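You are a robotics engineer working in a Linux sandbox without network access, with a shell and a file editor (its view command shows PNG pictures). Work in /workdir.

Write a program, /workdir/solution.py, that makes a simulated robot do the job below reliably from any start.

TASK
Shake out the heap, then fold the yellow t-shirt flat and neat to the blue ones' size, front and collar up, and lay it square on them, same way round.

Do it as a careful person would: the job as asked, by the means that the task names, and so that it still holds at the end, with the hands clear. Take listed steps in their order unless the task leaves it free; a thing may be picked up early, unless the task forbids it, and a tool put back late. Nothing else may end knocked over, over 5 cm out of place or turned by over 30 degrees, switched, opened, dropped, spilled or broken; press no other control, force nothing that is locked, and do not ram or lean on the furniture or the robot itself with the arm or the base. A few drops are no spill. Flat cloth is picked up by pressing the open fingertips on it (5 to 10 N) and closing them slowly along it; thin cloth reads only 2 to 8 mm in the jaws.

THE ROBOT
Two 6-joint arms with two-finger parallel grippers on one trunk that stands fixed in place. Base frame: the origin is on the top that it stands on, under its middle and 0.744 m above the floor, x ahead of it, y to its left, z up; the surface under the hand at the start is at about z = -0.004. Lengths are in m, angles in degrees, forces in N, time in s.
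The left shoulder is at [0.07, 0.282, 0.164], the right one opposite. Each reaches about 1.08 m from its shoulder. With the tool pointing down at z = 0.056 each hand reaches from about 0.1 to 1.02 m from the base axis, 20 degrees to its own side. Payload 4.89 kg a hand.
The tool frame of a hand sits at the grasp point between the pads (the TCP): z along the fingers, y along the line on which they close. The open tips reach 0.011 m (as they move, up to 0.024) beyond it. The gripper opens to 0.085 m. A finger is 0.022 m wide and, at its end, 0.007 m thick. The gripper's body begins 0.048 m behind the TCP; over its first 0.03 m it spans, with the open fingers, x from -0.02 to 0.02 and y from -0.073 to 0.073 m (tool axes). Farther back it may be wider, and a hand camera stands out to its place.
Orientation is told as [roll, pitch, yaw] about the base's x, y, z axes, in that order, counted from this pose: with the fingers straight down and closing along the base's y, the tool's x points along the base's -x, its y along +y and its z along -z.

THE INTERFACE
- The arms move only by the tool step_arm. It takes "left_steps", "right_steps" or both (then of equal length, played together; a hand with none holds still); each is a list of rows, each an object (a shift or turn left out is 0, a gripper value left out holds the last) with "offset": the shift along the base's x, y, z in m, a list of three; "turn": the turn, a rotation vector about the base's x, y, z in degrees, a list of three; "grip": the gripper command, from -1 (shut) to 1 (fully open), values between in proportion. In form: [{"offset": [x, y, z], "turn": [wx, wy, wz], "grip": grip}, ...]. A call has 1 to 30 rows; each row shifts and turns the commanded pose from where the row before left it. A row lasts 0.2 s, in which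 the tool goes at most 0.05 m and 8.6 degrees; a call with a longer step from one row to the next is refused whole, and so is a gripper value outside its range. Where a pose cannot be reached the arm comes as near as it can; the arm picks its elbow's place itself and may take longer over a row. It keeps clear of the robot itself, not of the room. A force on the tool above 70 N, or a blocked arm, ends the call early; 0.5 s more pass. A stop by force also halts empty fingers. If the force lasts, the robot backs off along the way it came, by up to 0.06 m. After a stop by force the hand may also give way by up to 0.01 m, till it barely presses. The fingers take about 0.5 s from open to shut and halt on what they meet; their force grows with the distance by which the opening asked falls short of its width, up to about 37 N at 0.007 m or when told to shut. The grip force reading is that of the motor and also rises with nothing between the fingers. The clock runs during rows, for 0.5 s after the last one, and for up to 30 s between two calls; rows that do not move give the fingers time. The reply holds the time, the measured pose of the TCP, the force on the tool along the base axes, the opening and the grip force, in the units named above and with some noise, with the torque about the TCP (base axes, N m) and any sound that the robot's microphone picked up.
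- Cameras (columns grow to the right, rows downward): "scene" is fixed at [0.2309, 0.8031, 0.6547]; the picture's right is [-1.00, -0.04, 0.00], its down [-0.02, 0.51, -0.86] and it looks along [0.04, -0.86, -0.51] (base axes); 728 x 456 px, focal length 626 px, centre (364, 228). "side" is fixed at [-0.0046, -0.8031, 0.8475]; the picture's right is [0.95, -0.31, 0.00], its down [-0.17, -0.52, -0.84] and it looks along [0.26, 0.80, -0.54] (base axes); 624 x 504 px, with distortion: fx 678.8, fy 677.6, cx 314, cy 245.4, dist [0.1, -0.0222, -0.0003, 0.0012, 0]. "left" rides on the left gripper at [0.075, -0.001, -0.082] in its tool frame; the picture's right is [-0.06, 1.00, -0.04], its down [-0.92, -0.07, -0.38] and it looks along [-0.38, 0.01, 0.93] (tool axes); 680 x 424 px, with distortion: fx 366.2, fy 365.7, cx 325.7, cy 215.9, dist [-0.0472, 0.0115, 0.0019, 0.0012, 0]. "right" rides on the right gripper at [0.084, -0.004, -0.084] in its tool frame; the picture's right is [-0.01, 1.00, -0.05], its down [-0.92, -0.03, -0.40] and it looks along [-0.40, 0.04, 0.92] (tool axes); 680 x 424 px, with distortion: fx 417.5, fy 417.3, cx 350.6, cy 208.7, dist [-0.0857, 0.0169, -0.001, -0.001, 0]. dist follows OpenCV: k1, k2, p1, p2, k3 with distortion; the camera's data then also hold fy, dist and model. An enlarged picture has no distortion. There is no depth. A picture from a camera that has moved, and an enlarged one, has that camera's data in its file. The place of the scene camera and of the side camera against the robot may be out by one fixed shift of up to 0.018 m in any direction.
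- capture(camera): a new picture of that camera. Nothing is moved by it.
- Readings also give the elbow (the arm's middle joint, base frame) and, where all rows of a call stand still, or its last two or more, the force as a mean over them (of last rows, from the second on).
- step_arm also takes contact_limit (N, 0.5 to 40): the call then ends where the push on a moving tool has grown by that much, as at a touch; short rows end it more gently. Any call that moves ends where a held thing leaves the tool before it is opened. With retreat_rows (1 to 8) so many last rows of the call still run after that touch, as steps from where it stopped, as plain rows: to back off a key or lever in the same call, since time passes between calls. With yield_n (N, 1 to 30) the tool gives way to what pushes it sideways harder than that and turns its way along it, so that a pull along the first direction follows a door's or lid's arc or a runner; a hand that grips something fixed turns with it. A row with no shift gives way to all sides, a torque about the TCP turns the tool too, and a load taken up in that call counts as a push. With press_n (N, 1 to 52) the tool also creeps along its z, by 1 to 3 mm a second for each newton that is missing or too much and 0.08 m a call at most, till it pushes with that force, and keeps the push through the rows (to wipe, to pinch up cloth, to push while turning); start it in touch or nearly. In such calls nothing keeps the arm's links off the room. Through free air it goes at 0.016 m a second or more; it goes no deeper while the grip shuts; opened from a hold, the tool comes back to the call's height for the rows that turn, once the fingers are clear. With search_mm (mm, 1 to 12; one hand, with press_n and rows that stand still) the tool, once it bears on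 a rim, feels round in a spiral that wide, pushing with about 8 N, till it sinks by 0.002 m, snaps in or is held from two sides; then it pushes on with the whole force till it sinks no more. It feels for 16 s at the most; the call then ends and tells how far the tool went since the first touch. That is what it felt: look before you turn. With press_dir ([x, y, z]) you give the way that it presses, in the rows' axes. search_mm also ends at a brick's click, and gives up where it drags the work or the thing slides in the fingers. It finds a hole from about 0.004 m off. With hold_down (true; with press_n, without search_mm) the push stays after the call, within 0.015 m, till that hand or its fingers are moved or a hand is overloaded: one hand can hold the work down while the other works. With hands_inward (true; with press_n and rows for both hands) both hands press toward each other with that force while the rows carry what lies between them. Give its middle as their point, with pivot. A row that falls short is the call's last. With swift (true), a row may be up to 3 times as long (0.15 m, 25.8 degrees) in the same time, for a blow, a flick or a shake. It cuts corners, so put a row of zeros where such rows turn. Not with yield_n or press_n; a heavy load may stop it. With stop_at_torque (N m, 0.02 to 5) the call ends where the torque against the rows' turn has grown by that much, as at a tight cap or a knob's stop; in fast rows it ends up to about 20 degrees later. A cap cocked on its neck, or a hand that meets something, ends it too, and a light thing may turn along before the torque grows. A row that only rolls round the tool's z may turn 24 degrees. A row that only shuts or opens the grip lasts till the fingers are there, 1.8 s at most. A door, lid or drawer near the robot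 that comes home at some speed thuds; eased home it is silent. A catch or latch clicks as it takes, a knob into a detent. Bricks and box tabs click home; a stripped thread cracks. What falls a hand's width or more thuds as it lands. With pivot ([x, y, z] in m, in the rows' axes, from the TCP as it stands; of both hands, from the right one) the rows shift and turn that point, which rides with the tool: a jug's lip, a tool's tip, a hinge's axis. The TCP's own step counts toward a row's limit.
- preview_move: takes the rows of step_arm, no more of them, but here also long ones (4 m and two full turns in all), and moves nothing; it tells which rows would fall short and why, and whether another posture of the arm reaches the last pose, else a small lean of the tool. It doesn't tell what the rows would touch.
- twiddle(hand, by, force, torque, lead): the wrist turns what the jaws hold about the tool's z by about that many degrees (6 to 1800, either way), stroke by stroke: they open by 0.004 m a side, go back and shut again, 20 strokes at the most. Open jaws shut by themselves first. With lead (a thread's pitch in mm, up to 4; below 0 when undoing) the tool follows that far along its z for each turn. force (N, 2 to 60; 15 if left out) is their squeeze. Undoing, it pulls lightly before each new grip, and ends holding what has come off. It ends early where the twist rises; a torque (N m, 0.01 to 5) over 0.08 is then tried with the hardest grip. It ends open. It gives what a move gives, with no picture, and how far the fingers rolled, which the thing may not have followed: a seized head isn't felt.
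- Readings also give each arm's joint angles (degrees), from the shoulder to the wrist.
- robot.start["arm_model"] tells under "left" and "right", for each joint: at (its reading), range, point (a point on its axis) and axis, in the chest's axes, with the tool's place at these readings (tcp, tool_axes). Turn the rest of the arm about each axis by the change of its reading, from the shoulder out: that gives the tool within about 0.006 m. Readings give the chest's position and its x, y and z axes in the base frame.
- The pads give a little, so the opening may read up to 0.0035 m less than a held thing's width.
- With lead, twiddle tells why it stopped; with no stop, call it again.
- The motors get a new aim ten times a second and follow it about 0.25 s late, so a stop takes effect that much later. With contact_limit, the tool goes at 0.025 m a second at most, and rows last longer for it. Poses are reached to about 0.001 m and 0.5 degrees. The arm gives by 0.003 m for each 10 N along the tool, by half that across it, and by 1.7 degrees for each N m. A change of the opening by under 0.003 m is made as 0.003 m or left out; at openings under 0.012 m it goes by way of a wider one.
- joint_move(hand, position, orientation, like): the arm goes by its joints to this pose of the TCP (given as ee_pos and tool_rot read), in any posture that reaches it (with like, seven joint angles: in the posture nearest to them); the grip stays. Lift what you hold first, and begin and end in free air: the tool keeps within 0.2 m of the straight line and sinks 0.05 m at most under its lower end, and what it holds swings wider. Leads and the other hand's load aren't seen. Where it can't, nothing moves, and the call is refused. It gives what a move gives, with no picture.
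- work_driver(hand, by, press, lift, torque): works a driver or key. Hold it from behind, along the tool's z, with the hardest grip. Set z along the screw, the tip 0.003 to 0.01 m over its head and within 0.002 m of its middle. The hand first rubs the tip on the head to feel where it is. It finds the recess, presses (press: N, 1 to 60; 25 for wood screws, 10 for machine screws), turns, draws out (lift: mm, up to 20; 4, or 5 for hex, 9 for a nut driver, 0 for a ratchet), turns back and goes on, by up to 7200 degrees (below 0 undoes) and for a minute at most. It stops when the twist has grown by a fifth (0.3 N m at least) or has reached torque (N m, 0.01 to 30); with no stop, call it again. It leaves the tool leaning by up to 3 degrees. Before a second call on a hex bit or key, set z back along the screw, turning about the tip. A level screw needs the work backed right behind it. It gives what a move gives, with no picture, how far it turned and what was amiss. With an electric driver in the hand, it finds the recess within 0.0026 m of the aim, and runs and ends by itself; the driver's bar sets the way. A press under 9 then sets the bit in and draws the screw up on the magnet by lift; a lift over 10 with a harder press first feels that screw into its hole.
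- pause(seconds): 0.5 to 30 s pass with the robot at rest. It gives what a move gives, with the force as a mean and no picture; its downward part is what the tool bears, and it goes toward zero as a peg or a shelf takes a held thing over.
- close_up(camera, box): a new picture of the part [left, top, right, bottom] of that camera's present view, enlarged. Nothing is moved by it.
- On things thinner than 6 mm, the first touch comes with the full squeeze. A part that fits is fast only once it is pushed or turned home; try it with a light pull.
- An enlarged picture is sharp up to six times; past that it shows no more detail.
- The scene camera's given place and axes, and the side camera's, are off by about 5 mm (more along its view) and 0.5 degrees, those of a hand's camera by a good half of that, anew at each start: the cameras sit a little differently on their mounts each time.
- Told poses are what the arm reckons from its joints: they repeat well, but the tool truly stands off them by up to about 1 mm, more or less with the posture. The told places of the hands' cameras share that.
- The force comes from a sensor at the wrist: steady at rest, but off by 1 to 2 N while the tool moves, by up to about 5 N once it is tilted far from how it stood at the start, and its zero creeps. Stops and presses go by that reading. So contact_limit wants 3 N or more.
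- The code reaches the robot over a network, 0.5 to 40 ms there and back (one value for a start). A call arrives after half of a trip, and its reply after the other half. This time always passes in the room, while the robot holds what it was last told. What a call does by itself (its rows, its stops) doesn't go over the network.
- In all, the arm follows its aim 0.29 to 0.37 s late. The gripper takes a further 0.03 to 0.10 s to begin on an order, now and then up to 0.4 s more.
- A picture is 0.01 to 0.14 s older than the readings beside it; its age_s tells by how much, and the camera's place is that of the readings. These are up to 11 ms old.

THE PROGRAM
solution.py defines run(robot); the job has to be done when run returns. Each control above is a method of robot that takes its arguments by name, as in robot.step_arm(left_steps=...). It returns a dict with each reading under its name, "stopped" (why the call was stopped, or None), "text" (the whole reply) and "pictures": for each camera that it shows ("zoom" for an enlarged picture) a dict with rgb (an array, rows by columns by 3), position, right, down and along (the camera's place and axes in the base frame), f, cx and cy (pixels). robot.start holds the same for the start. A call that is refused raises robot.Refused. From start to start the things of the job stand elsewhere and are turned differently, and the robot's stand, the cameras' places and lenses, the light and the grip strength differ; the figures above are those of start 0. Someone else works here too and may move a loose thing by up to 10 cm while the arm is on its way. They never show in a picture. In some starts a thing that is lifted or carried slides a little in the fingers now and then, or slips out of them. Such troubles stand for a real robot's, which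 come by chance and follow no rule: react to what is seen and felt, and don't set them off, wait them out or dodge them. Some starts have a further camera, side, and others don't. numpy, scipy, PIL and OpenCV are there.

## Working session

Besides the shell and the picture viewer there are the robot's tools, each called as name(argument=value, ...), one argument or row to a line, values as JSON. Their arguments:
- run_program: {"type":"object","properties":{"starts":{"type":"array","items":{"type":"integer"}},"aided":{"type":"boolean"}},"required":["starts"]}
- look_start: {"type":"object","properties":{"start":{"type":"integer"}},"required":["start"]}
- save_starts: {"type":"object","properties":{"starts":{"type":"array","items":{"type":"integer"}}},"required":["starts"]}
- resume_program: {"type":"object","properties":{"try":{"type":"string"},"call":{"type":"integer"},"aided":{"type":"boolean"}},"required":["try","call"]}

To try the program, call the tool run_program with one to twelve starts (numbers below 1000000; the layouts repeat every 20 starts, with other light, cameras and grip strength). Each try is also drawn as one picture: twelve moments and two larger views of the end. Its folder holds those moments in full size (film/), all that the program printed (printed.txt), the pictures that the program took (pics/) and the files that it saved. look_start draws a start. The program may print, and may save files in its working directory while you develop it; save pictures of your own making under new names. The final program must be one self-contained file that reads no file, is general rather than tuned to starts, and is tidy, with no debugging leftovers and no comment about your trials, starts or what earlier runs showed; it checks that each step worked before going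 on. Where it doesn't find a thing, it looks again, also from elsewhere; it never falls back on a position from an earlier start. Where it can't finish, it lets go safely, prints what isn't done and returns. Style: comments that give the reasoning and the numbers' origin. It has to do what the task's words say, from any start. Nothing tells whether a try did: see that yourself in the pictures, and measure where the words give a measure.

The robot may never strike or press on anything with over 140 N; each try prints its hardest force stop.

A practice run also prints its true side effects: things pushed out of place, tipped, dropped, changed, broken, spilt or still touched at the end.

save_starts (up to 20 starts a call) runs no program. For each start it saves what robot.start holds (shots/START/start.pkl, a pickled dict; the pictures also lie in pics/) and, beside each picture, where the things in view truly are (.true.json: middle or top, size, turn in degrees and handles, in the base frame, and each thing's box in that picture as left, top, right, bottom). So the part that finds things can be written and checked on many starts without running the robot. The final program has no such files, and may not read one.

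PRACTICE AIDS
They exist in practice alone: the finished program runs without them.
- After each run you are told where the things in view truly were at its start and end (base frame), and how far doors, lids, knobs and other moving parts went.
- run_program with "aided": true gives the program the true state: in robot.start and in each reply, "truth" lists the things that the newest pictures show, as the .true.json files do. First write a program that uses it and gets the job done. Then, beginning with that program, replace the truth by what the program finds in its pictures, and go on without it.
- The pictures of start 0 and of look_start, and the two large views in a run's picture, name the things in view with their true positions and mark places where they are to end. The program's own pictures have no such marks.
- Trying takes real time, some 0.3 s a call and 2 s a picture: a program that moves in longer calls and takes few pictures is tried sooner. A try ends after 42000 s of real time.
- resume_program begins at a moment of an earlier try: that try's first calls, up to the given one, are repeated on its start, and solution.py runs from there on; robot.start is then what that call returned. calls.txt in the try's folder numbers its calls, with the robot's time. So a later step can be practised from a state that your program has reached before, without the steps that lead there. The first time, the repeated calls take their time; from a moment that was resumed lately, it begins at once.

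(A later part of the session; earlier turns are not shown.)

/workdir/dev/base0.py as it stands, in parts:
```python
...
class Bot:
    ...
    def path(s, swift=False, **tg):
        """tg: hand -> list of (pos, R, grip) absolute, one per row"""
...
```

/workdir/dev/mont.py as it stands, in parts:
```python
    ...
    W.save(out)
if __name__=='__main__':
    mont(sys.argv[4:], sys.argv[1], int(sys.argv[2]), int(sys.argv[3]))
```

View /workdir/my/m.png

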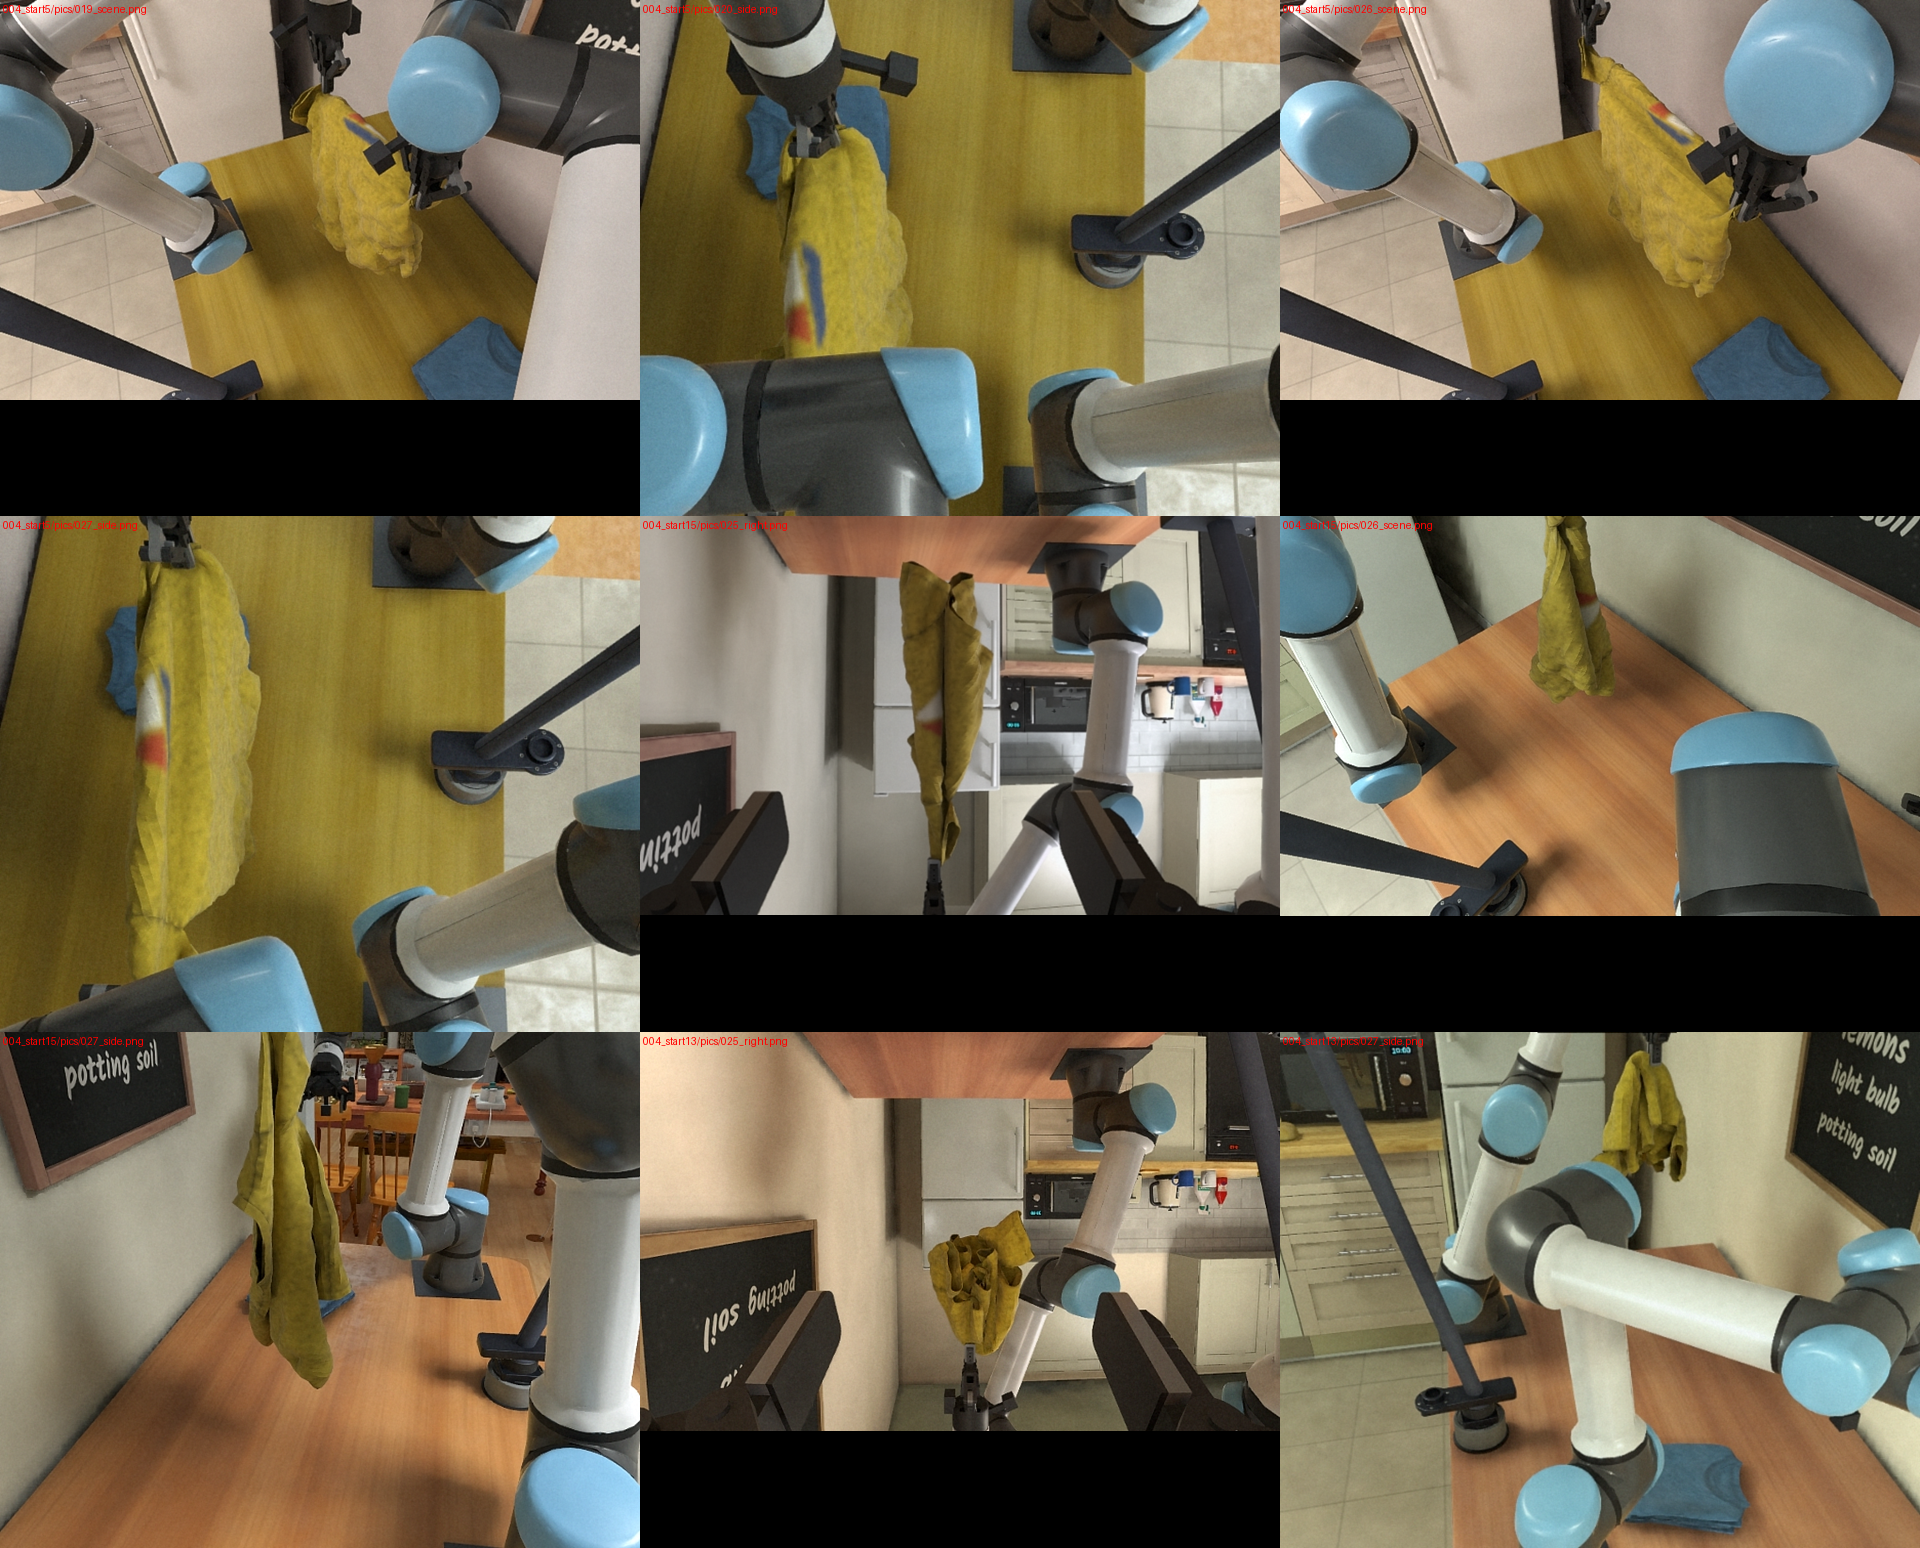

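```bash
cd /workdir && cat > dev/vis0.py <<'EOF'
import numpy as np, cv2, pickle, json
def project(pic, P):
    d = np.asarray(P, float) - np.array(pic['position'])
    z = d @ np.array(pic['along']); z = np.where(z > 1e-3, z, np.nan)
    x = d @ np.array(pic['right']) / z; y = d @ np.array(pic['down']) / z
    k1, k2, p1, p2, k3 = pic.get('dist', [0] * 5)
    r2 = x * x + y * y; r2 = np.where(r2 < 2.0, r2, np.nan)
    s = 1 + r2 * (k1 + r2 * (k2 + r2 * k3))
    u = x * s + 2 * p1 * x * y + p2 * (r2 + 2 * x * x); v = y * s + p1 * (r2 + 2 * y * y) + 2 * p2 * x * y
    return np.stack([pic['cx'] + pic['f'] * u, pic['cy'] + pic.get('fy', pic['f']) * v], -1)
def top(pic, z=0., x0=-0.35, x1=1.0, y0=-0.9, y1=0.9, res=0.004):
    X, Y = np.meshgrid(np.arange(x1, x0, -res), np.arange(y1, y0, -res), indexing='ij')
    uv = np.nan_to_num(project(pic, np.stack([X, Y, np.full_like(X, z)], -1)), nan=-10).astype(np.float32)
    h, w = pic['rgb'].shape[:2]
    ok = (uv[..., 0] >= 0) & (uv[..., 0] <= w - 1) & (uv[..., 1] >= 0) & (uv[..., 1] <= h - 1)
    return cv2.remap(pic['rgb'], uv[..., 0], uv[..., 1], cv2.INTER_LINEAR), ok
EOF
python3 -c "
import sys; sys.path.insert(0,'dev')
from vis0 import *
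T=[]
for i in range(20):
    d=pickle.load(open(f'shots/{i}/start.pkl','rb'))
    acc=0;n=0
    for c,p in d['pictures'].items():
        im,ok=top(p,res=0.0045); acc=acc+im*ok[...,None]*1.; n=n+ok[...,None]
    im=(acc/np.maximum(n,1)).astype(np.uint8)
    px=lambda p:(int((0.9-p[1])/0.0045),int((1.0-p[0])/0.0045))
    for x in np.arange(-0.2,1,0.2):
        for y in np.arange(-0.8,0.9,0.2): cv2.circle(im,px((x,y)),1,(255,255,255),-1)
    for p in ([0,0],[.06,.42],[.06,-.42]): cv2.circle(im,px(p),12,(255,0,0),1)
    for h in ('left','right'): cv2.circle(im,px(d[h+'_ee_pos']),4,(0,255,0),-1)
    for c in ('scene','side','right'):
      for t in json.load(open(f'shots/{i}/pics/000_{c}.true.json'))['things']:
        cv2.polylines(im,[np.array([px(p) for p in t['corners']])],True,(0,255,255),1)
    cv2.putText(im,str(i),(5,20),0,0.7,(255,255,0),2)
    T.append(im)
cv2.imwrite('my/m.png',np.vstack([np.hstack(T[i*5:i*5+5]) for i in range(4)])[...,::-1])
"
```

```text
(no output)
```

View /workdir/my/m.png

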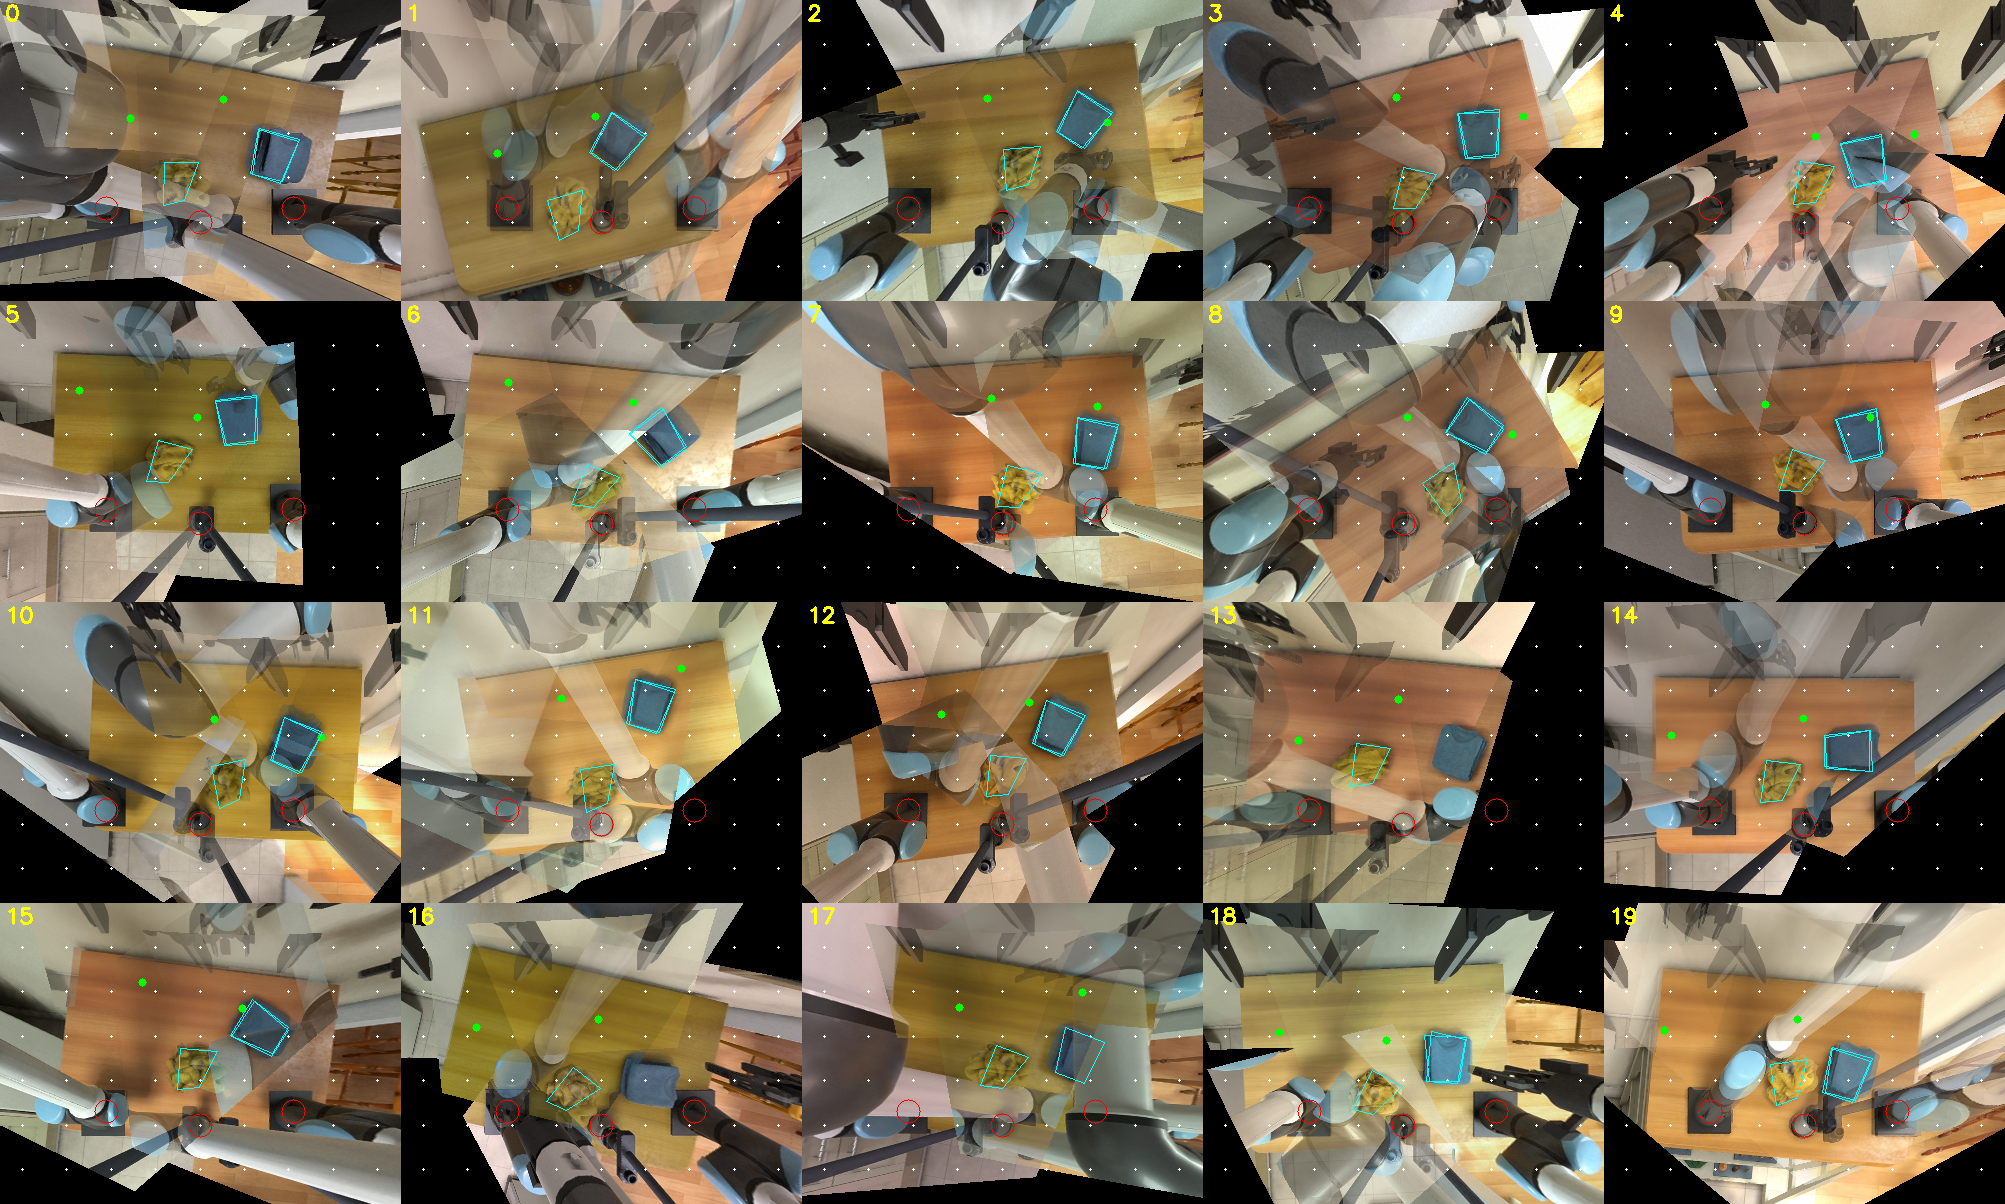

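```bash
cd /workdir && cat > dev/base1.py <<'EOF'
import time, pickle, os, math
import numpy as np, cv2
from scipy.spatial.transform import Rotation as Rot

R0 = np.diag([-1., 1., -1.]); UP = np.array([0, 0, 1.]); HANDS = ('left', 'right')
def rot_of(rpy): return Rot.from_euler('xyz', rpy, degrees=True).as_matrix() @ R0
def rpy_of(R): return Rot.from_matrix(R @ R0).as_euler('xyz', degrees=True)
def turn(axis, deg): return Rot.from_rotvec(np.array(axis, float) * deg, degrees=True).as_matrix()
def G(w): return float(np.clip(w / 0.085 * 2 - 1, -1, 1))
def reach(w): return 0.011 + math.sqrt(0.0571**2 - (w / 2 - 0.0054)**2) - 0.0434
def V(xy, z=0.): return np.array([xy[0], xy[1], z], float)
def unit(v): return np.array(v, float) / np.linalg.norm(v)
def asR(R): return np.array(R) if np.ndim(R) == 2 else rot_of(R)
def start_no(): return int(os.getcwd().split('start')[-1].split('_')[0])

class Bot:
    def __init__(s, robot):
        s.r = robot; s.last = robot.start; s.t0 = time.time(); s.n = 0; s.f = open('log.txt', 'w')
        s.cmd = {h: (s.pos(h), s.R(h)) for h in HANDS}; s.T = s.shirt(robot.start)
    def pos(s, h): return np.array(s.last[h + '_ee_pos'], float)
    def R(s, h): return rot_of(s.last[h + '_tool_rot'])
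    def F(s, h): return np.array(s.last[h + '_ft_force'], float)
    def log(s, *a): print(f'[{time.time()-s.t0:5.0f} {s.last["time_s"]:6.1f}]', *a, flush=True, file=s.f)
    def brief(s, tag=''):
        r = s.last
        s.log(tag, *[f"{h[0]}: p{r[h+'_ee_pos']} r{r[h+'_tool_rot']} F{r[h+'_ft_force']} o{r[h+'_opening']}" for h in HANDS])
    def shirt(s, r):
        for t in r.get('truth') or []:
            if 'yellow' in t['name']: return t
    def play(s, paths, **kw):
        """paths: hand -> list of (pos, R, grip), one per row"""
        n = max(len(p) for p in paths.values())
        for i in range(0, n, 30):
            rows = {}
            for h, L in paths.items():
                L = list(L) + [(None, None, None)] * (n - len(L))
                p, R = s.cmd[h]; out = []
                for q, Q, g in L[i:i + 30]:
                    q = p if q is None else np.array(q, float); Q = R if Q is None else asR(Q)
                    row = {'offset': (q - p).tolist(), 'turn': Rot.from_matrix(Q @ R.T).as_rotvec(degrees=True).tolist()}
                    if g is not None: row['grip'] = G(g)
                    out.append(row); p, R = q, Q
                rows[h + '_steps'] = out; s.cmd[h] = p, R
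            s.last = s.r.step_arm(**rows, **kw)
            bad = bool(s.last['stopped'])
            for h in paths:
                est = s.pos(h) - s.F(h) * 0.0003
                if bad or 'press_n' in kw or np.linalg.norm(est - s.cmd[h][0]) > 0.006:
                    if 'press_n' not in kw and 'contact_limit' not in kw: s.log('RESYNC', h, s.cmd[h][0], est, s.last['text']); bad = True
                    s.cmd[h] = (est, s.R(h) if bad else s.cmd[h][1])
            if bad: break
        return s.last
    def go(s, *ways, step=0.048, deg=8.3, **kw):
        """each way: dict hand -> (pos, R[, grip]), optional 'n' rows"""
        if kw.get('swift') and step == 0.048: step, deg = 0.12, 20
        hs = [h for h in HANDS if any(h in w for w in ways)]
        cur = {h: s.cmd[h] for h in hs}; paths = {h: [] for h in hs}
        for w in ways:
            T = {}; n = w.get('n', 1)
            for h in hs:
                p, R, g = (tuple(w.get(h, ())) + (None,) * 3)[:3]
                p = cur[h][0] if p is None else np.array(p, float); R = cur[h][1] if R is None else asR(R)
                rv = Rot.from_matrix(R @ cur[h][1].T).as_rotvec(degrees=True)
                n = max(n, math.ceil(np.linalg.norm(p - cur[h][0]) / w.get('step', step) - 1e-9), math.ceil(np.linalg.norm(rv) / deg))
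                T[h] = p, R, g, rv
            for h in hs:
                p, R, g, rv = T[h]
                for k in range(1, n + 1):
                    paths[h].append((cur[h][0] + (p - cur[h][0]) * k / n, turn(rv, k / n) @ cur[h][1], g if k == 1 else None))
                cur[h] = p, R
        return s.play(paths, **kw)
    def snap(s, *cams, name=''):
        for cam in cams:
            r = s.r.capture(camera=cam); s.n += 1; pic = r['pictures'][cam]
            t = s.shirt(r); s.T = t or s.T
            with open(f'cap_{s.n:03d}_{cam}_{name}.pkl', 'wb') as f: pickle.dump({'pic': pic, 'truth': r.get('truth'), 'last': {k: v for k, v in s.last.items() if k != 'pictures'}}, f)
        t = s.T; s.log('snap', s.n, name, t and (t['own_corners'], t['neck'], t['lies_open'], t['top_z']))
        return pic
    def touch(s, h, xy):
        s.go({h: (V(xy, 0.12), [0, 0, 0], 0.04)}, {h: (V(xy, 0.04),)})
        s.go({h: (V(xy, 0.0),)}, step=0.003, contact_limit=4)
        s.zt = s.pos(h)[2] - reach(0.04); s.log('table', s.zt)
        s.go({h: (V(xy, 0.16),)})
EOF
cat > dev/e3.py <<'EOF'
def run(robot):
    b = Bot(robot); st = start_no()
    exp = {5: 'ss', 25: 'sh', 45: 'top', 13: 'ss', 33: 'sh', 53: 'top', 15: 'ss', 35: 'sh', 0: 'ss', 6: 'sh', 17: 'top', 19: 'ss'}[st]
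    c = np.array(b.T['centre']); oc = np.array(b.T['own_corners'])
    LOOK = {'left': ([0.46, 0.3, 0.46], [0, 24, 0], 0.085), 'right': ([0.46, -0.1, 0.46], [0, 24, 0], 0.085)}
    b.go(LOOK); b.snap('left', 'right', name='survey')
    b.touch('left', [0.45, 0.35]); zt = b.zt
    def pinch(tg, w=0.05, hz=0.08):
        z = zt + reach(w) + 0.001
        b.go({h: (V(p, z + hz), [0, 0, yaw], w) for h, (p, yaw) in tg.items()}, {'step': 0.04, **{h: (V(p, z + 0.01),) for h, (p, yaw) in tg.items()}},
             {h: (V(p, z),) for h, (p, yaw) in tg.items()}, swift=True); b.brief('down')
        b.snap(*tg, name='down')
        b.go({h: (None, None, 0) for h in tg}); b.brief('shut')
        b.snap(*tg, name='shut')
    def stretch(w0, mid, z):
        for w in np.arange(w0, 0.62, 0.015):
            b.go({'left': (V(mid, z) + [0, w / 2, 0],), 'right': (V(mid, z) - [0, w / 2, 0],)}); b.brief(f'w {w:.3f}')
            if b.F('right')[1] - b.F('left')[1] > 5: return w
        return w
    def lay(w, y, L, x0, x1):
        sg = np.sign(x1 - x0); RL, RR = b.cmd['left'][1], b.cmd['right'][1]
        def W(x, z, tilt, **k): return {'left': ([x, y + w / 2, z], turn([0, sg, 0], tilt) @ RL), 'right': ([x, y - w / 2, z], turn([0, sg, 0], tilt) @ RR), **k}
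        x = b.cmd['left'][0][0]; z = b.cmd['left'][0][2]
        b.go(*[W(x, z + 0.08, 0), W(x, z, 0)] * 2, swift=True); b.snap('scene', 'side', name='shaken')
        b.go(W(x0, L + 0.03, 0), W(x1, zt + 0.035, 35)); b.brief('laid'); b.snap('scene', 'side', name='laid')
        b.go({h: (None, None, 0.03) for h in HANDS}, W(x1 + sg * 0.03, zt + 0.08, 30))
    if exp == 'top':
        b.go({'left': (V(c, 0.16), [0, 0, 0], 0.04)}, {'left': (V(c, 0.08),), 'step': 0.03}, {}, {'left': (None, None, 0)}); b.brief('shut')
        b.go({'left': (V(c, 0.3),)}, {'left': ([0.42, 0.1, 0.33],)}, {'left': ([0.42, 0.45, 0.04], turn([-1, 0, 0], 30) @ R0)}, {'left': (None, None, 0.05)}, {'left': ([0.42, 0.47, 0.14],)})
        b.go(LOOK, swift=True); b.snap('left', 'right', name='top')
        c = np.array(b.T['centre']); oc = np.array(b.T['own_corners'])
    pinch({'left': (oc[3] + 0.012 * unit(V(c - oc[3])), 0)}, hz=0.12)
    b.go({'left': (V(oc[3], 0.2),)}, {'left': ([0.42, 0.1, 0.56],), 'right': ([0.46, -0.25, 0.46],)}, {'left': ([0.42, 0.02, 0.53],)}, swift=True); b.snap('scene', 'side', name='hang')
    b.go({'left': ([0.42, 0.54, 0.04],)})
    b.go({'right': ([0.48, 0.1, 0.36],)}, swift=True); b.snap('right', name='line')
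    c = np.array(b.T['centre']); oc = np.array(b.T['own_corners']); k = 2 if exp == 'ss' else 1
    pinch({'right': (oc[k] + 0.01 * unit(V(c - oc[k])), 0)})
    b.go({'left': ([0.42, 0.46, 0.48], [0, 0, 90]), 'right': ([0.42, 0.02, 0.48], [0, 0, -90])}, swift=True, step=0.08, deg=16)
    w = stretch(0.46, [0.42, 0.24], 0.48)
    lay(w, 0.24, 0.38 if exp == 'ss' else 0.28, 0.22, 0.62 if exp == 'ss' else 0.56)
    b.go(LOOK, swift=True); b.snap('left', 'right', name='lay1')
    c = np.array(b.T['centre']); oc = np.array(b.T['own_corners'])
    pl, pr = sorted(oc[:2], key=lambda p: -p[1])
    pinch({'left': (pl + 0.015 * unit(V(c - pl)), 45), 'right': (pr + 0.015 * unit(V(c - pr)), -45)})
    b.go({'left': ([0.42, 0.36, 0.48], [0, 0, 90]), 'right': ([0.42, 0.12, 0.48], [0, 0, -90])}, swift=True, step=0.08, deg=16)
    w = stretch(0.255, [0.42, 0.24], 0.48)
    lay(w, 0.24, 0.42, 0.2, 0.64)
    b.go(LOOK, swift=True); b.snap('left', 'right', name='lay2')
EOF
cat dev/base1.py dev/e3.py > solution.py
```

```text
(no output)
```

run_program(
  starts=[5,25,45,13,33,53,15,35,0,6,17,19],
  aided=true,
)

```text
start 5: the program ran to its end; ended at 81 s after 74 calls; force stops 0; side effects: pressed on wall utility with the arm or base; picture: runs/005_start5/film.png
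truly, at the start (base frame, m): yellow t-shirt middle [0.276, 0.149, 0.027], its own corners (two of the hem, then the upper outer ends) [[0.243, 0.142, 0.005], [0.267, 0.132, -0.002], [0.322, 0.056, -0.002], [0.262, 0.252, -0.002]], the middle of its top edge [0.321, 0.161, -0.002], 22% lying open; folded blue t-shirt middle [0.476, -0.171, 0.027]; folded blue t-shirt middle [0.469, -0.167, 0.007]
truly, at the end (base frame, m): yellow t-shirt middle [0.359, 0.538, 0.015], its own corners (two of the hem, then the upper outer ends) [[0.609, 0.565, 0.006], [0.4, 0.585, 0.036], [0.251, 0.479, -0.002], [0.281, 0.587, 0.026]], the middle of its top edge [0.201, 0.528, 0.061], 39% lying open; folded blue t-shirt middle [0.476, -0.171, 0.027]

start 25: the program ran to its end; ended at 64 s after 52 calls; force stops 1, the hardest at 78 N; side effects: pressed on wall utility with the arm or base; picture: runs/005_start25/film.png
truly, at the start (base frame, m): yellow t-shirt middle [0.276, 0.149, 0.027], its own corners (two of the hem, then the upper outer ends) [[0.243, 0.142, 0.005], [0.267, 0.132, -0.002], [0.322, 0.056, -0.002], [0.262, 0.252, -0.002]], the middle of its top edge [0.321, 0.161, -0.002], 22% lying open; folded blue t-shirt middle [0.476, -0.171, 0.027]; folded blue t-shirt middle [0.469, -0.167, 0.007]
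truly, at the end (base frame, m): yellow t-shirt middle [0.515, 0.286, 0.01], its own corners (two of the hem, then the upper outer ends) [[0.653, 0.296, -0.001], [0.553, 0.075, 0.032], [0.473, 0.357, 0.01], [0.408, 0.382, -0.002]], the middle of its top edge [0.458, 0.358, 0.003], 39% lying open; folded blue t-shirt middle [0.476, -0.171, 0.027]; folded blue t-shirt middle [0.469, -0.167, 0.007]

start 45: the program ran to its end; ended at 73 s after 57 calls; force stops 1, the hardest at 81 N; side effects: pressed on wall utility with the arm or base; picture: runs/005_start45/film.png
truly, at the start (base frame, m): yellow t-shirt middle [0.276, 0.149, 0.027], its own corners (two of the hem, then the upper outer ends) [[0.243, 0.142, 0.005], [0.267, 0.132, -0.002], [0.322, 0.056, -0.002], [0.262, 0.252, -0.002]], the middle of its top edge [0.321, 0.161, -0.002], 22% lying open; folded blue t-shirt middle [0.476, -0.171, 0.027]; folded blue t-shirt middle [0.469, -0.167, 0.007]
truly, at the end (base frame, m): yellow t-shirt middle [0.409, 0.242, 0.003], its own corners (two of the hem, then the upper outer ends) [[0.617, 0.402, 0.006], [0.632, 0.123, 0.012], [0.34, 0.037, -0.002], [0.32, 0.381, -0.002]], the middle of its top edge [0.214, 0.239, -0.001], 87% lying open; folded blue t-shirt middle [0.476, -0.171, 0.027]

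start 13: the program ran to its end; ended at 74 s after 77 calls; force stops 0; side effects: none; picture: runs/005_start13/film.png
truly, at the start (base frame, m): yellow t-shirt middle [0.271, 0.159, 0.025], its own corners (two of the hem, then the upper outer ends) [[0.239, 0.148, 0.003], [0.265, 0.141, -0.004], [0.33, 0.073, -0.004], [0.243, 0.259, -0.004]], the middle of its top edge [0.314, 0.177, -0.004], 22% lying open
truly, at the end (base frame, m): yellow t-shirt middle [0.339, -0.063, 0.01], its own corners (two of the hem, then the upper outer ends) [[0.345, -0.068, 0.005], [0.58, -0.064, 0.014], [0.249, -0.063, 0.02], [0.313, 0.063, 0.002]], the middle of its top edge [0.255, -0.119, -0.004], 34% lying open

start 33: the program ran to its end; ended at 65 s after 55 calls; force stops 0; side effects: pressed on wall utility with the arm or base; picture: runs/005_start33/film.png
truly, at the start (base frame, m): yellow t-shirt middle [0.271, 0.159, 0.025], its own corners (two of the hem, then the upper outer ends) [[0.239, 0.148, 0.003], [0.265, 0.141, -0.004], [0.33, 0.073, -0.004], [0.243, 0.259, -0.004]], the middle of its top edge [0.314, 0.177, -0.004], 22% lying open; folded blue t-shirt middle [0.326, -0.265, 0.025]; folded blue t-shirt middle [0.322, -0.258, 0.005]
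truly, at the end (base frame, m): yellow t-shirt middle [0.528, 0.364, 0.011], its own corners (two of the hem, then the upper outer ends) [[0.648, 0.387, 0.003], [0.578, 0.198, -0.004], [0.449, 0.335, 0.0], [0.389, 0.403, -0.003]], the middle of its top edge [0.441, 0.397, 0.02], 32% lying open; folded blue t-shirt middle [0.326, -0.265, 0.025]; folded blue t-shirt middle [0.322, -0.258, 0.005]

start 53: the program ran to its end; ended at 91 s after 79 calls; force stops 0; side effects: none; picture: runs/005_start53/film.png
truly, at the start (base frame, m): yellow t-shirt middle [0.271, 0.159, 0.025], its own corners (two of the hem, then the upper outer ends) [[0.239, 0.148, 0.003], [0.265, 0.141, -0.004], [0.33, 0.073, -0.004], [0.243, 0.259, -0.004]], the middle of its top edge [0.314, 0.177, -0.004], 22% lying open
truly, at the end (base frame, m): yellow t-shirt middle [0.516, -0.079, 0.024], its own corners (two of the hem, then the upper outer ends) [[0.579, 0.011, 0.0], [0.563, -0.048, 0.017], [0.561, -0.078, 0.035], [0.45, -0.155, 0.017]], the middle of its top edge [0.46, -0.115, -0.004], 21% lying open

start 15: the program ran to its end; ended at 77 s after 76 calls; force stops 0; side effects: pressed on wall utility with the arm or base; picture: runs/005_start15/film.png
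truly, at the start (base frame, m): yellow t-shirt middle [0.26, 0.025, 0.029], its own corners (two of the hem, then the upper outer ends) [[0.229, 0.013, 0.007], [0.254, 0.007, 0.0], [0.32, -0.061, 0.0], [0.232, 0.125, 0.0]], the middle of its top edge [0.304, 0.042, 0.0], 21% lying open; folded blue t-shirt middle [0.438, -0.263, 0.029]; folded blue t-shirt middle [0.43, -0.265, 0.008]
truly, at the end (base frame, m): yellow t-shirt middle [0.329, -0.079, 0.011], its own corners (two of the hem, then the upper outer ends) [[0.302, -0.1, 0.038], [0.572, -0.088, 0.018], [0.338, -0.114, 0.0], [0.345, 0.002, 0.0]], the middle of its top edge [0.197, -0.195, 0.008], 39% lying open

start 35: the program ran to its end; ended at 63 s after 53 calls; force stops 0; side effects: none; picture: runs/005_start35/film.png
truly, at the start (base frame, m): yellow t-shirt middle [0.26, 0.025, 0.029], its own corners (two of the hem, then the upper outer ends) [[0.229, 0.013, 0.007], [0.254, 0.007, 0.0], [0.32, -0.061, 0.0], [0.232, 0.125, 0.0]], the middle of its top edge [0.304, 0.042, 0.0], 21% lying open; folded blue t-shirt middle [0.438, -0.263, 0.029]; folded blue t-shirt middle [0.43, -0.265, 0.008]
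truly, at the end (base frame, m): yellow t-shirt middle [0.423, 0.246, 0.008], its own corners (two of the hem, then the upper outer ends) [[0.497, 0.28, 0.014], [0.552, 0.105, 0.026], [0.351, 0.085, 0.0], [0.378, 0.372, 0.0]], the middle of its top edge [0.229, 0.291, 0.004], 64% lying open; folded blue t-shirt middle [0.438, -0.263, 0.029]; folded blue t-shirt middle [0.43, -0.265, 0.008]

start 0: the program ran to its end; ended at 59 s after 55 calls; force stops 0; side effects: pressed on wall utility with the arm or base; picture: runs/005_start0/film.png
truly, at the start (base frame, m): yellow t-shirt middle [0.184, 0.101, 0.026], its own corners (two of the hem, then the upper outer ends) [[0.154, 0.086, 0.004], [0.18, 0.083, -0.003], [0.253, 0.024, -0.003], [0.144, 0.197, -0.003]], the middle of its top edge [0.225, 0.124, -0.002], 22% lying open; folded blue t-shirt middle [0.311, -0.333, 0.026]; folded blue t-shirt middle [0.306, -0.326, 0.006]
truly, at the end (base frame, m): yellow t-shirt middle [0.41, 0.2, 0.005], its own corners (two of the hem, then the upper outer ends) [[0.611, 0.297, 0.027], [0.541, 0.102, 0.024], [0.39, 0.049, 0.006], [0.304, 0.415, 0.001]], the middle of its top edge [0.204, 0.186, 0.011], 76% lying open

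start 6: the program ran to its end; ended at 63 s after 50 calls; force stops 0; side effects: pressed on wall utility with the arm or base; picture: runs/005_start6/film.png
truly, at the start (base frame, m): yellow t-shirt middle [0.162, 0.035, 0.03], its own corners (two of the hem, then the upper outer ends) [[0.128, 0.031, 0.008], [0.152, 0.018, 0.001], [0.198, -0.063, 0.001], [0.16, 0.138, 0.001]], the middle of its top edge [0.209, 0.041, 0.001], 21% lying open; folded blue t-shirt middle [0.392, -0.256, 0.03]; folded blue t-shirt middle [0.384, -0.255, 0.009]
truly, at the end (base frame, m): yellow t-shirt middle [0.444, 0.294, 0.012], its own corners (two of the hem, then the upper outer ends) [[0.481, 0.345, 0.029], [0.512, 0.176, 0.045], [0.361, 0.108, 0.001], [0.44, 0.394, 0.001]], the middle of its top edge [0.273, 0.325, 0.008], 53% lying open

start 17: the program ran to its end; ended at 89 s after 79 calls; force stops 0; side effects: none; picture: runs/005_start17/film.png
truly, at the start (base frame, m): yellow t-shirt middle [0.258, -0.002, 0.028], its own corners (two of the hem, then the upper outer ends) [[0.225, -0.006, 0.006], [0.248, -0.018, -0.001], [0.297, -0.099, -0.001], [0.254, 0.102, -0.001]], the middle of its top edge [0.305, 0.005, -0.001], 21% lying open; folded blue t-shirt middle [0.322, -0.343, 0.027]
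truly, at the end (base frame, m): yellow t-shirt middle [0.431, -0.075, 0.027], its own corners (two of the hem, then the upper outer ends) [[0.333, -0.047, 0.003], [0.36, 0.021, 0.0], [0.337, -0.126, 0.033], [0.462, -0.032, -0.002]], the middle of its top edge [0.347, -0.135, 0.018], 27% lying open; folded blue t-shirt middle [0.322, -0.343, 0.027]; folded blue t-shirt middle [0.318, -0.335, 0.007]

start 19: the program ran to its end; ended at 56 s after 50 calls; force stops 0; side effects: none; picture: runs/005_start19/film.png
truly, at the start (base frame, m): yellow t-shirt middle [0.203, 0.072, 0.021], its own corners (two of the hem, then the upper outer ends) [[0.175, 0.054, -0.001], [0.201, 0.053, -0.008], [0.279, 0.0, -0.008], [0.156, 0.164, -0.008]], the middle of its top edge [0.243, 0.098, -0.008], 21% lying open; folded blue t-shirt middle [0.239, -0.193, 0.02]; folded blue t-shirt middle [0.234, -0.185, 0.0]
truly, at the end (base frame, m): yellow t-shirt middle [0.508, 0.205, 0.005], its own corners (two of the hem, then the upper outer ends) [[0.505, 0.438, 0.005], [0.462, 0.246, 0.001], [0.493, -0.016, 0.008], [0.57, 0.293, -0.008]], the middle of its top edge [0.4, 0.185, -0.002], 40% lying open
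```

```bash
cd /workdir; cat > dev/caps.py <<'EOF'
import sys, glob, pickle, re, numpy as np, cv2
sys.path.insert(0,'/workdir/dev')
from vis0 import project
def tile(f, w, marks=True):
    d=pickle.load(open(f,'rb')); im=d['pic']['rgb'].copy()
    if marks:
      for t in d.get('truth') or []:
        if 'own_corners' in t:
            for p,c in zip(t['own_corners']+[t['neck']],[(255,0,0),(255,0,255),(0,255,0),(0,255,255),(0,0,255)]):
                uv=project(d['pic'],p)
                if np.isfinite(uv).all(): cv2.circle(im,tuple(int(v) for v in uv),4,c,1)
    im=cv2.resize(im,(w,int(w*im.shape[0]/im.shape[1])),interpolation=cv2.INTER_AREA if w<im.shape[1] else cv2.INTER_CUBIC)
    h=int(w*0.624); out=np.zeros((h,w,3),np.uint8)
    if im.shape[0]>h+2: im=cv2.resize(im,(int(w*h/im.shape[0]),h))
    out[:im.shape[0],:im.shape[1]]=im[:h]
    cv2.putText(out,re.sub(r'.*runs/|\.pkl|cap_','',f),(3,14),0,0.5,(255,0,0),1)
    return out
def grid(T,cols,out='my/m.png'):
    h=max(t.shape[0] for t in T); w=max(t.shape[1] for t in T)
    T=[np.pad(t,((0,h-t.shape[0]),(0,w-t.shape[1]),(0,0))) for t in T]
    while len(T)%cols: T.append(np.zeros_like(T[0]))
    cv2.imwrite(out,np.vstack([np.hstack(T[i:i+cols]) for i in range(0,len(T),cols)])[...,::-1])
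if __name__=='__main__':
    grid([tile(f,int(sys.argv[2])) for f in sys.argv[3:]],int(sys.argv[1]))
EOF
for d in runs/005_*; do tail -1 $d/log.txt | cut -c1-30; done; grep '^\[' runs/005_start45/log.txt | cut -c1-220; python3 dev/caps.py 4 480 runs/005_*/cap*_line.pkl runs/005_*/cap*left_top.pkl
```

```text
[  977   59.0] snap 25 lay2 ([
[ 1111   73.6] snap 25 lay2 ([
[ 1131   77.1] snap 25 lay2 ([
[ 1267   89.3] snap 27 lay2 ([
[ 1163   55.8] snap 25 lay2 ([
[ 1193   64.3] snap 25 lay2 ([
[ 1108   64.7] snap 25 lay2 ([
[ 1050   62.5] snap 25 lay2 ([
[ 1179   72.9] snap 27 lay2 ([
[ 1316   81.3] snap 25 lay2 ([
[ 1514   90.7] snap 27 lay2 ([
[ 1106   62.5] snap 25 lay2 ([
[    3    2.1] snap 2 survey ([[0.243, 0.142, 0.005], [0.267, 0.132, -0.002], [0.322, 0.056, -0.002], [0.262, 0.252, -0.002]], [0.321, 0.161, -0.002], 0.22, 0.097)
[    7    7.2] table -0.003501902141140021
[   73   13.0] shut l: p[0.276, 0.149, 0.0798] r[-0.1, 0.1, 0.0] F[-0.1, -0.3, 0.6] o0.0043 r: p[0.4594, -0.1, 0.4593] r[0.0, 23.8, 0.0] F[0.4, 0.4, 0.5] o0.085
[  193   20.1] snap 4 top ([[0.368, 0.255, 0.036], [0.441, 0.286, 0.025], [0.482, 0.236, 0.048], [0.329, 0.17, 0.002]], [0.473, 0.258, 0.02], 0.34, 0.08)
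[  202   22.5] down l: p[0.3347, 0.1803, 0.0198] r[0.0, 0.1, 0.0] F[-1.5, -0.2, 4.5] o0.0507 r: p[0.4594, -0.1004, 0.4592] r[0.0, 23.8, 0.0] F[-0.1, 0.5, 0.2] o0.085
[  203   22.5] snap 5 down ([[0.368, 0.255, 0.036], [0.441, 0.286, 0.025], [0.482, 0.236, 0.048], [0.329, 0.17, 0.002]], [0.473, 0.258, 0.02], 0.34, 0.08)
[  247   24.9] RESYNC left [0.33469748 0.18056119 0.01872878] [0.33532 0.18054 0.02229] time_s: 24.9
[  247   24.9] shut l: p[0.3352, 0.1806, 0.0231] r[-0.1, -0.1, 0.2] F[-0.4, 0.2, 2.7] o0.0031 r: p[0.4594, -0.1003, 0.4591] r[0.0, 23.8, 0.0] F[-0.9, 0.8, 0.2] o0.085
[  248   24.9] snap 6 shut ([[0.373, 0.238, 0.034], [0.446, 0.282, 0.024], [0.493, 0.236, 0.045], [0.33, 0.18, 0.005]], [0.479, 0.257, 0.019], 0.34, 0.078)
[  283   27.0] snap 8 hang ([[0.473, 0.025, 0.168], [0.421, -0.003, 0.02], [0.481, -0.032, 0.058], [0.415, 0.02, 0.512]], [0.472, 0.076, 0.291], 0.16, 0.523)
[  379   32.3] snap 9 line ([[0.459, 0.258, 0.008], [0.39, 0.163, -0.002], [0.466, 0.102, 0.004], [0.414, 0.54, 0.022]], [0.503, 0.352, 0.002], 0.53, 0.034)
[  423   34.2] down l: p[0.4203, 0.5403, 0.0398] r[-0.2, -0.1, 0.1] F[-0.3, -0.3, -0.1] o0.0031 r: p[0.3902, 0.1731, 0.0205] r[0.2, -0.1, 0.1] F[0.4, -0.2, 5.0] o0.0503
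[  425   34.2] snap 10 down ([[0.46, 0.258, 0.0], [0.39, 0.164, -0.002], [0.466, 0.101, 0.004], [0.415, 0.54, 0.022]], [0.503, 0.352, 0.001], 0.53, 0.032)
[  601   40.0] shut l: p[0.4201, 0.54, 0.0401] r[-0.2, -0.1, 0.1] F[-0.2, -1.0, -0.3] o0.0031 r: p[0.3904, 0.1749, 0.0237] r[0.6, -0.2, 0.1] F[0.6, 2.9, 11.6] o0.0066
[  603   40.0] snap 11 shut ([[0.458, 0.254, -0.002], [0.388, 0.175, -0.001], [0.452, 0.107, 0.004], [0.415, 0.54, 0.022]], [0.501, 0.346, 0.0], 0.5, 0.033)
[  695   42.9] w 0.460 l: p[0.4197, 0.4602, 0.4806] r[0.0, 2.3, 89.2] F[-0.3, -34.8, -0.2] o0.0027 r: p[0.417, 0.0185, 0.4804] r[0.2, 1.8, -89.6] F[0.6, 34.4, -0.7] o0.0062
[  739   44.4] snap 13 shaken ([[0.41, 0.193, 0.262], [0.417, 0.026, 0.455], [0.386, -0.014, 0.384], [0.42, 0.456, 0.462]], [0.437, 0.231, 0.399], 0.23, 0.486)
[  807   46.3] RESYNC left [0.56      0.47      0.0314981] [0.22991 0.47151 0.31709] time_s: 46.3
[  807   46.3] RESYNC right [0.56      0.01      0.0314981] [0.21876 0.00692 0.31244] time_s: 46.3
[  807   46.3] laid l: p[0.2297, 0.4608, 0.317] r[0.2, 2.4, 89.3] F[-0.7, -35.7, -0.3] o0.0027 r: p[0.219, 0.0176, 0.3125] r[0.4, 2.0, -89.7] F[0.8, 35.6, 0.2] o0.0062
[  810   46.3] snap 15 laid ([[0.272, 0.197, 0.108], [0.219, 0.025, 0.287], [0.188, -0.011, 0.216], [0.23, 0.457, 0.298]], [0.245, 0.231, 0.234], 0.23, 0.317)
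[  888   50.3] RESYNC left [0.59      0.47      0.0764981] [0.5864  0.46338 0.08057] time_s: 50.3
[  888   50.3] RESYNC right [0.59      0.01      0.0764981] [0.58534 0.01657 0.08051] time_s: 50.3
[  923   52.2] snap 17 lay1 ([[0.431, 0.29, 0.005], [0.356, 0.01, -0.001], [0.625, -0.117, 0.001], [0.545, 0.276, 0.017]], [0.656, 0.12, 0.002], 0.6, 0.055)
[  940   54.4] down l: p[0.4385, 0.2775, 0.0198] r[-0.2, -0.8, 45.8] F[0.0, 0.6, 4.3] o0.0503 r: p[0.3697, 0.0175, 0.0192] r[0.2, -0.8, -45.2] F[-0.4, 0.2, 5.2] o0.0507
[  942   54.4] snap 19 down ([[0.43, 0.289, 0.006], [0.356, 0.01, 0.001], [0.625, -0.117, 0.001], [0.545, 0.276, 0.017]], [0.656, 0.12, 0.002], 0.6, 0.055)
[  982   56.5] shut l: p[0.4389, 0.277, 0.0231] r[-0.5, -0.6, 45.8] F[0.5, -2.1, 5.1] o0.0031 r: p[0.3705, 0.0184, 0.0227] r[0.5, -0.9, -45.6] F[1.7, 2.8, 13.2] o0.0035
[  984   56.5] snap 21 shut ([[0.44, 0.279, 0.013], [0.368, 0.02, 0.004], [0.626, -0.114, 0.001], [0.53, 0.281, 0.019]], [0.656, 0.122, 0.002], 0.61, 0.051)
[ 1043   59.3] w 0.255 l: p[0.4188, 0.3673, 0.4795] r[-0.1, -0.5, 90.4] F[-0.5, -0.9, -0.6] o0.0027 r: p[0.4199, 0.1137, 0.4779] r[0.1, -1.0, -90.2] F[0.6, 0.8, -0.5] o0.0035
[ 1057   60.2] w 0.270 l: p[0.4194, 0.375, 0.4793] r[-0.1, -0.4, 90.4] F[-0.2, -2.2, -0.5] o0.0027 r: p[0.4195, 0.1067, 0.4787] r[0.1, -0.9, -90.2] F[0.6, 2.2, -1.1] o0.0035
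[ 1072   61.0] w 0.285 l: p[0.4191, 0.3819, 0.4797] r[-0.1, -0.5, 90.7] F[-0.1, -4.1, -1.0] o0.0027 r: p[0.4193, 0.0992, 0.4781] r[0.1, -0.8, -90.2] F[-0.2, 3.9, -0.8] o0.0035
[ 1090   62.2] RESYNC left [0.42   0.3825 0.48  ] [0.41905 0.38275 0.55882] time_s: 62.2
[ 1090   62.2] RESYNC right [0.42   0.0975 0.48  ] [0.41937 0.0979  0.55284] time_s: 62.2
[ 1091   62.2] snap 23 shaken ([[0.418, 0.384, 0.549], [0.418, 0.102, 0.534], [0.398, 0.039, 0.216], [0.486, 0.43, 0.225]], [0.407, 0.246, 0.151], 0.13, 0.558)
[ 1159   67.5] RESYNC left [0.64      0.3825    0.0314981] [0.58609 0.38242 0.08284] time_s: 67.5
[ 1159   67.5] RESYNC right [0.64      0.0975    0.0314981] [0.5671  0.10062 0.08668] time_s: 67.5
[ 1159   67.5] laid l: p[0.5857, 0.3817, 0.0823] r[31.2, 0.1, 90.0] F[-1.3, -2.4, -1.8] o0.0027 r: p[0.5671, 0.1017, 0.0868] r[-31.3, 0.2, -90.0] F[0.0, 3.6, 0.4] o0.0035
[ 1161   67.5] snap 25 laid ([[0.58, 0.383, 0.074], [0.557, 0.106, 0.072], [0.336, 0.038, -0.002], [0.32, 0.38, -0.002]], [0.213, 0.24, -0.001], 0.77, 0.089)
[ 1175   70.3] RESYNC left [0.67      0.3825    0.0764981] [0.5943  0.38174 0.08284] time_s: 70.3
[ 1175   70.3] RESYNC right [0.67      0.0975    0.0764981] [0.56665 0.10153 0.08565] time_s: 70.3
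[ 1179   72.9] snap 27 lay2 ([[0.617, 0.402, 0.006], [0.632, 0.123, 0.012], [0.34, 0.037, -0.002], [0.32, 0.381, -0.002]], [0.214, 0.239, -0.001], 0.87, 0.031)
```

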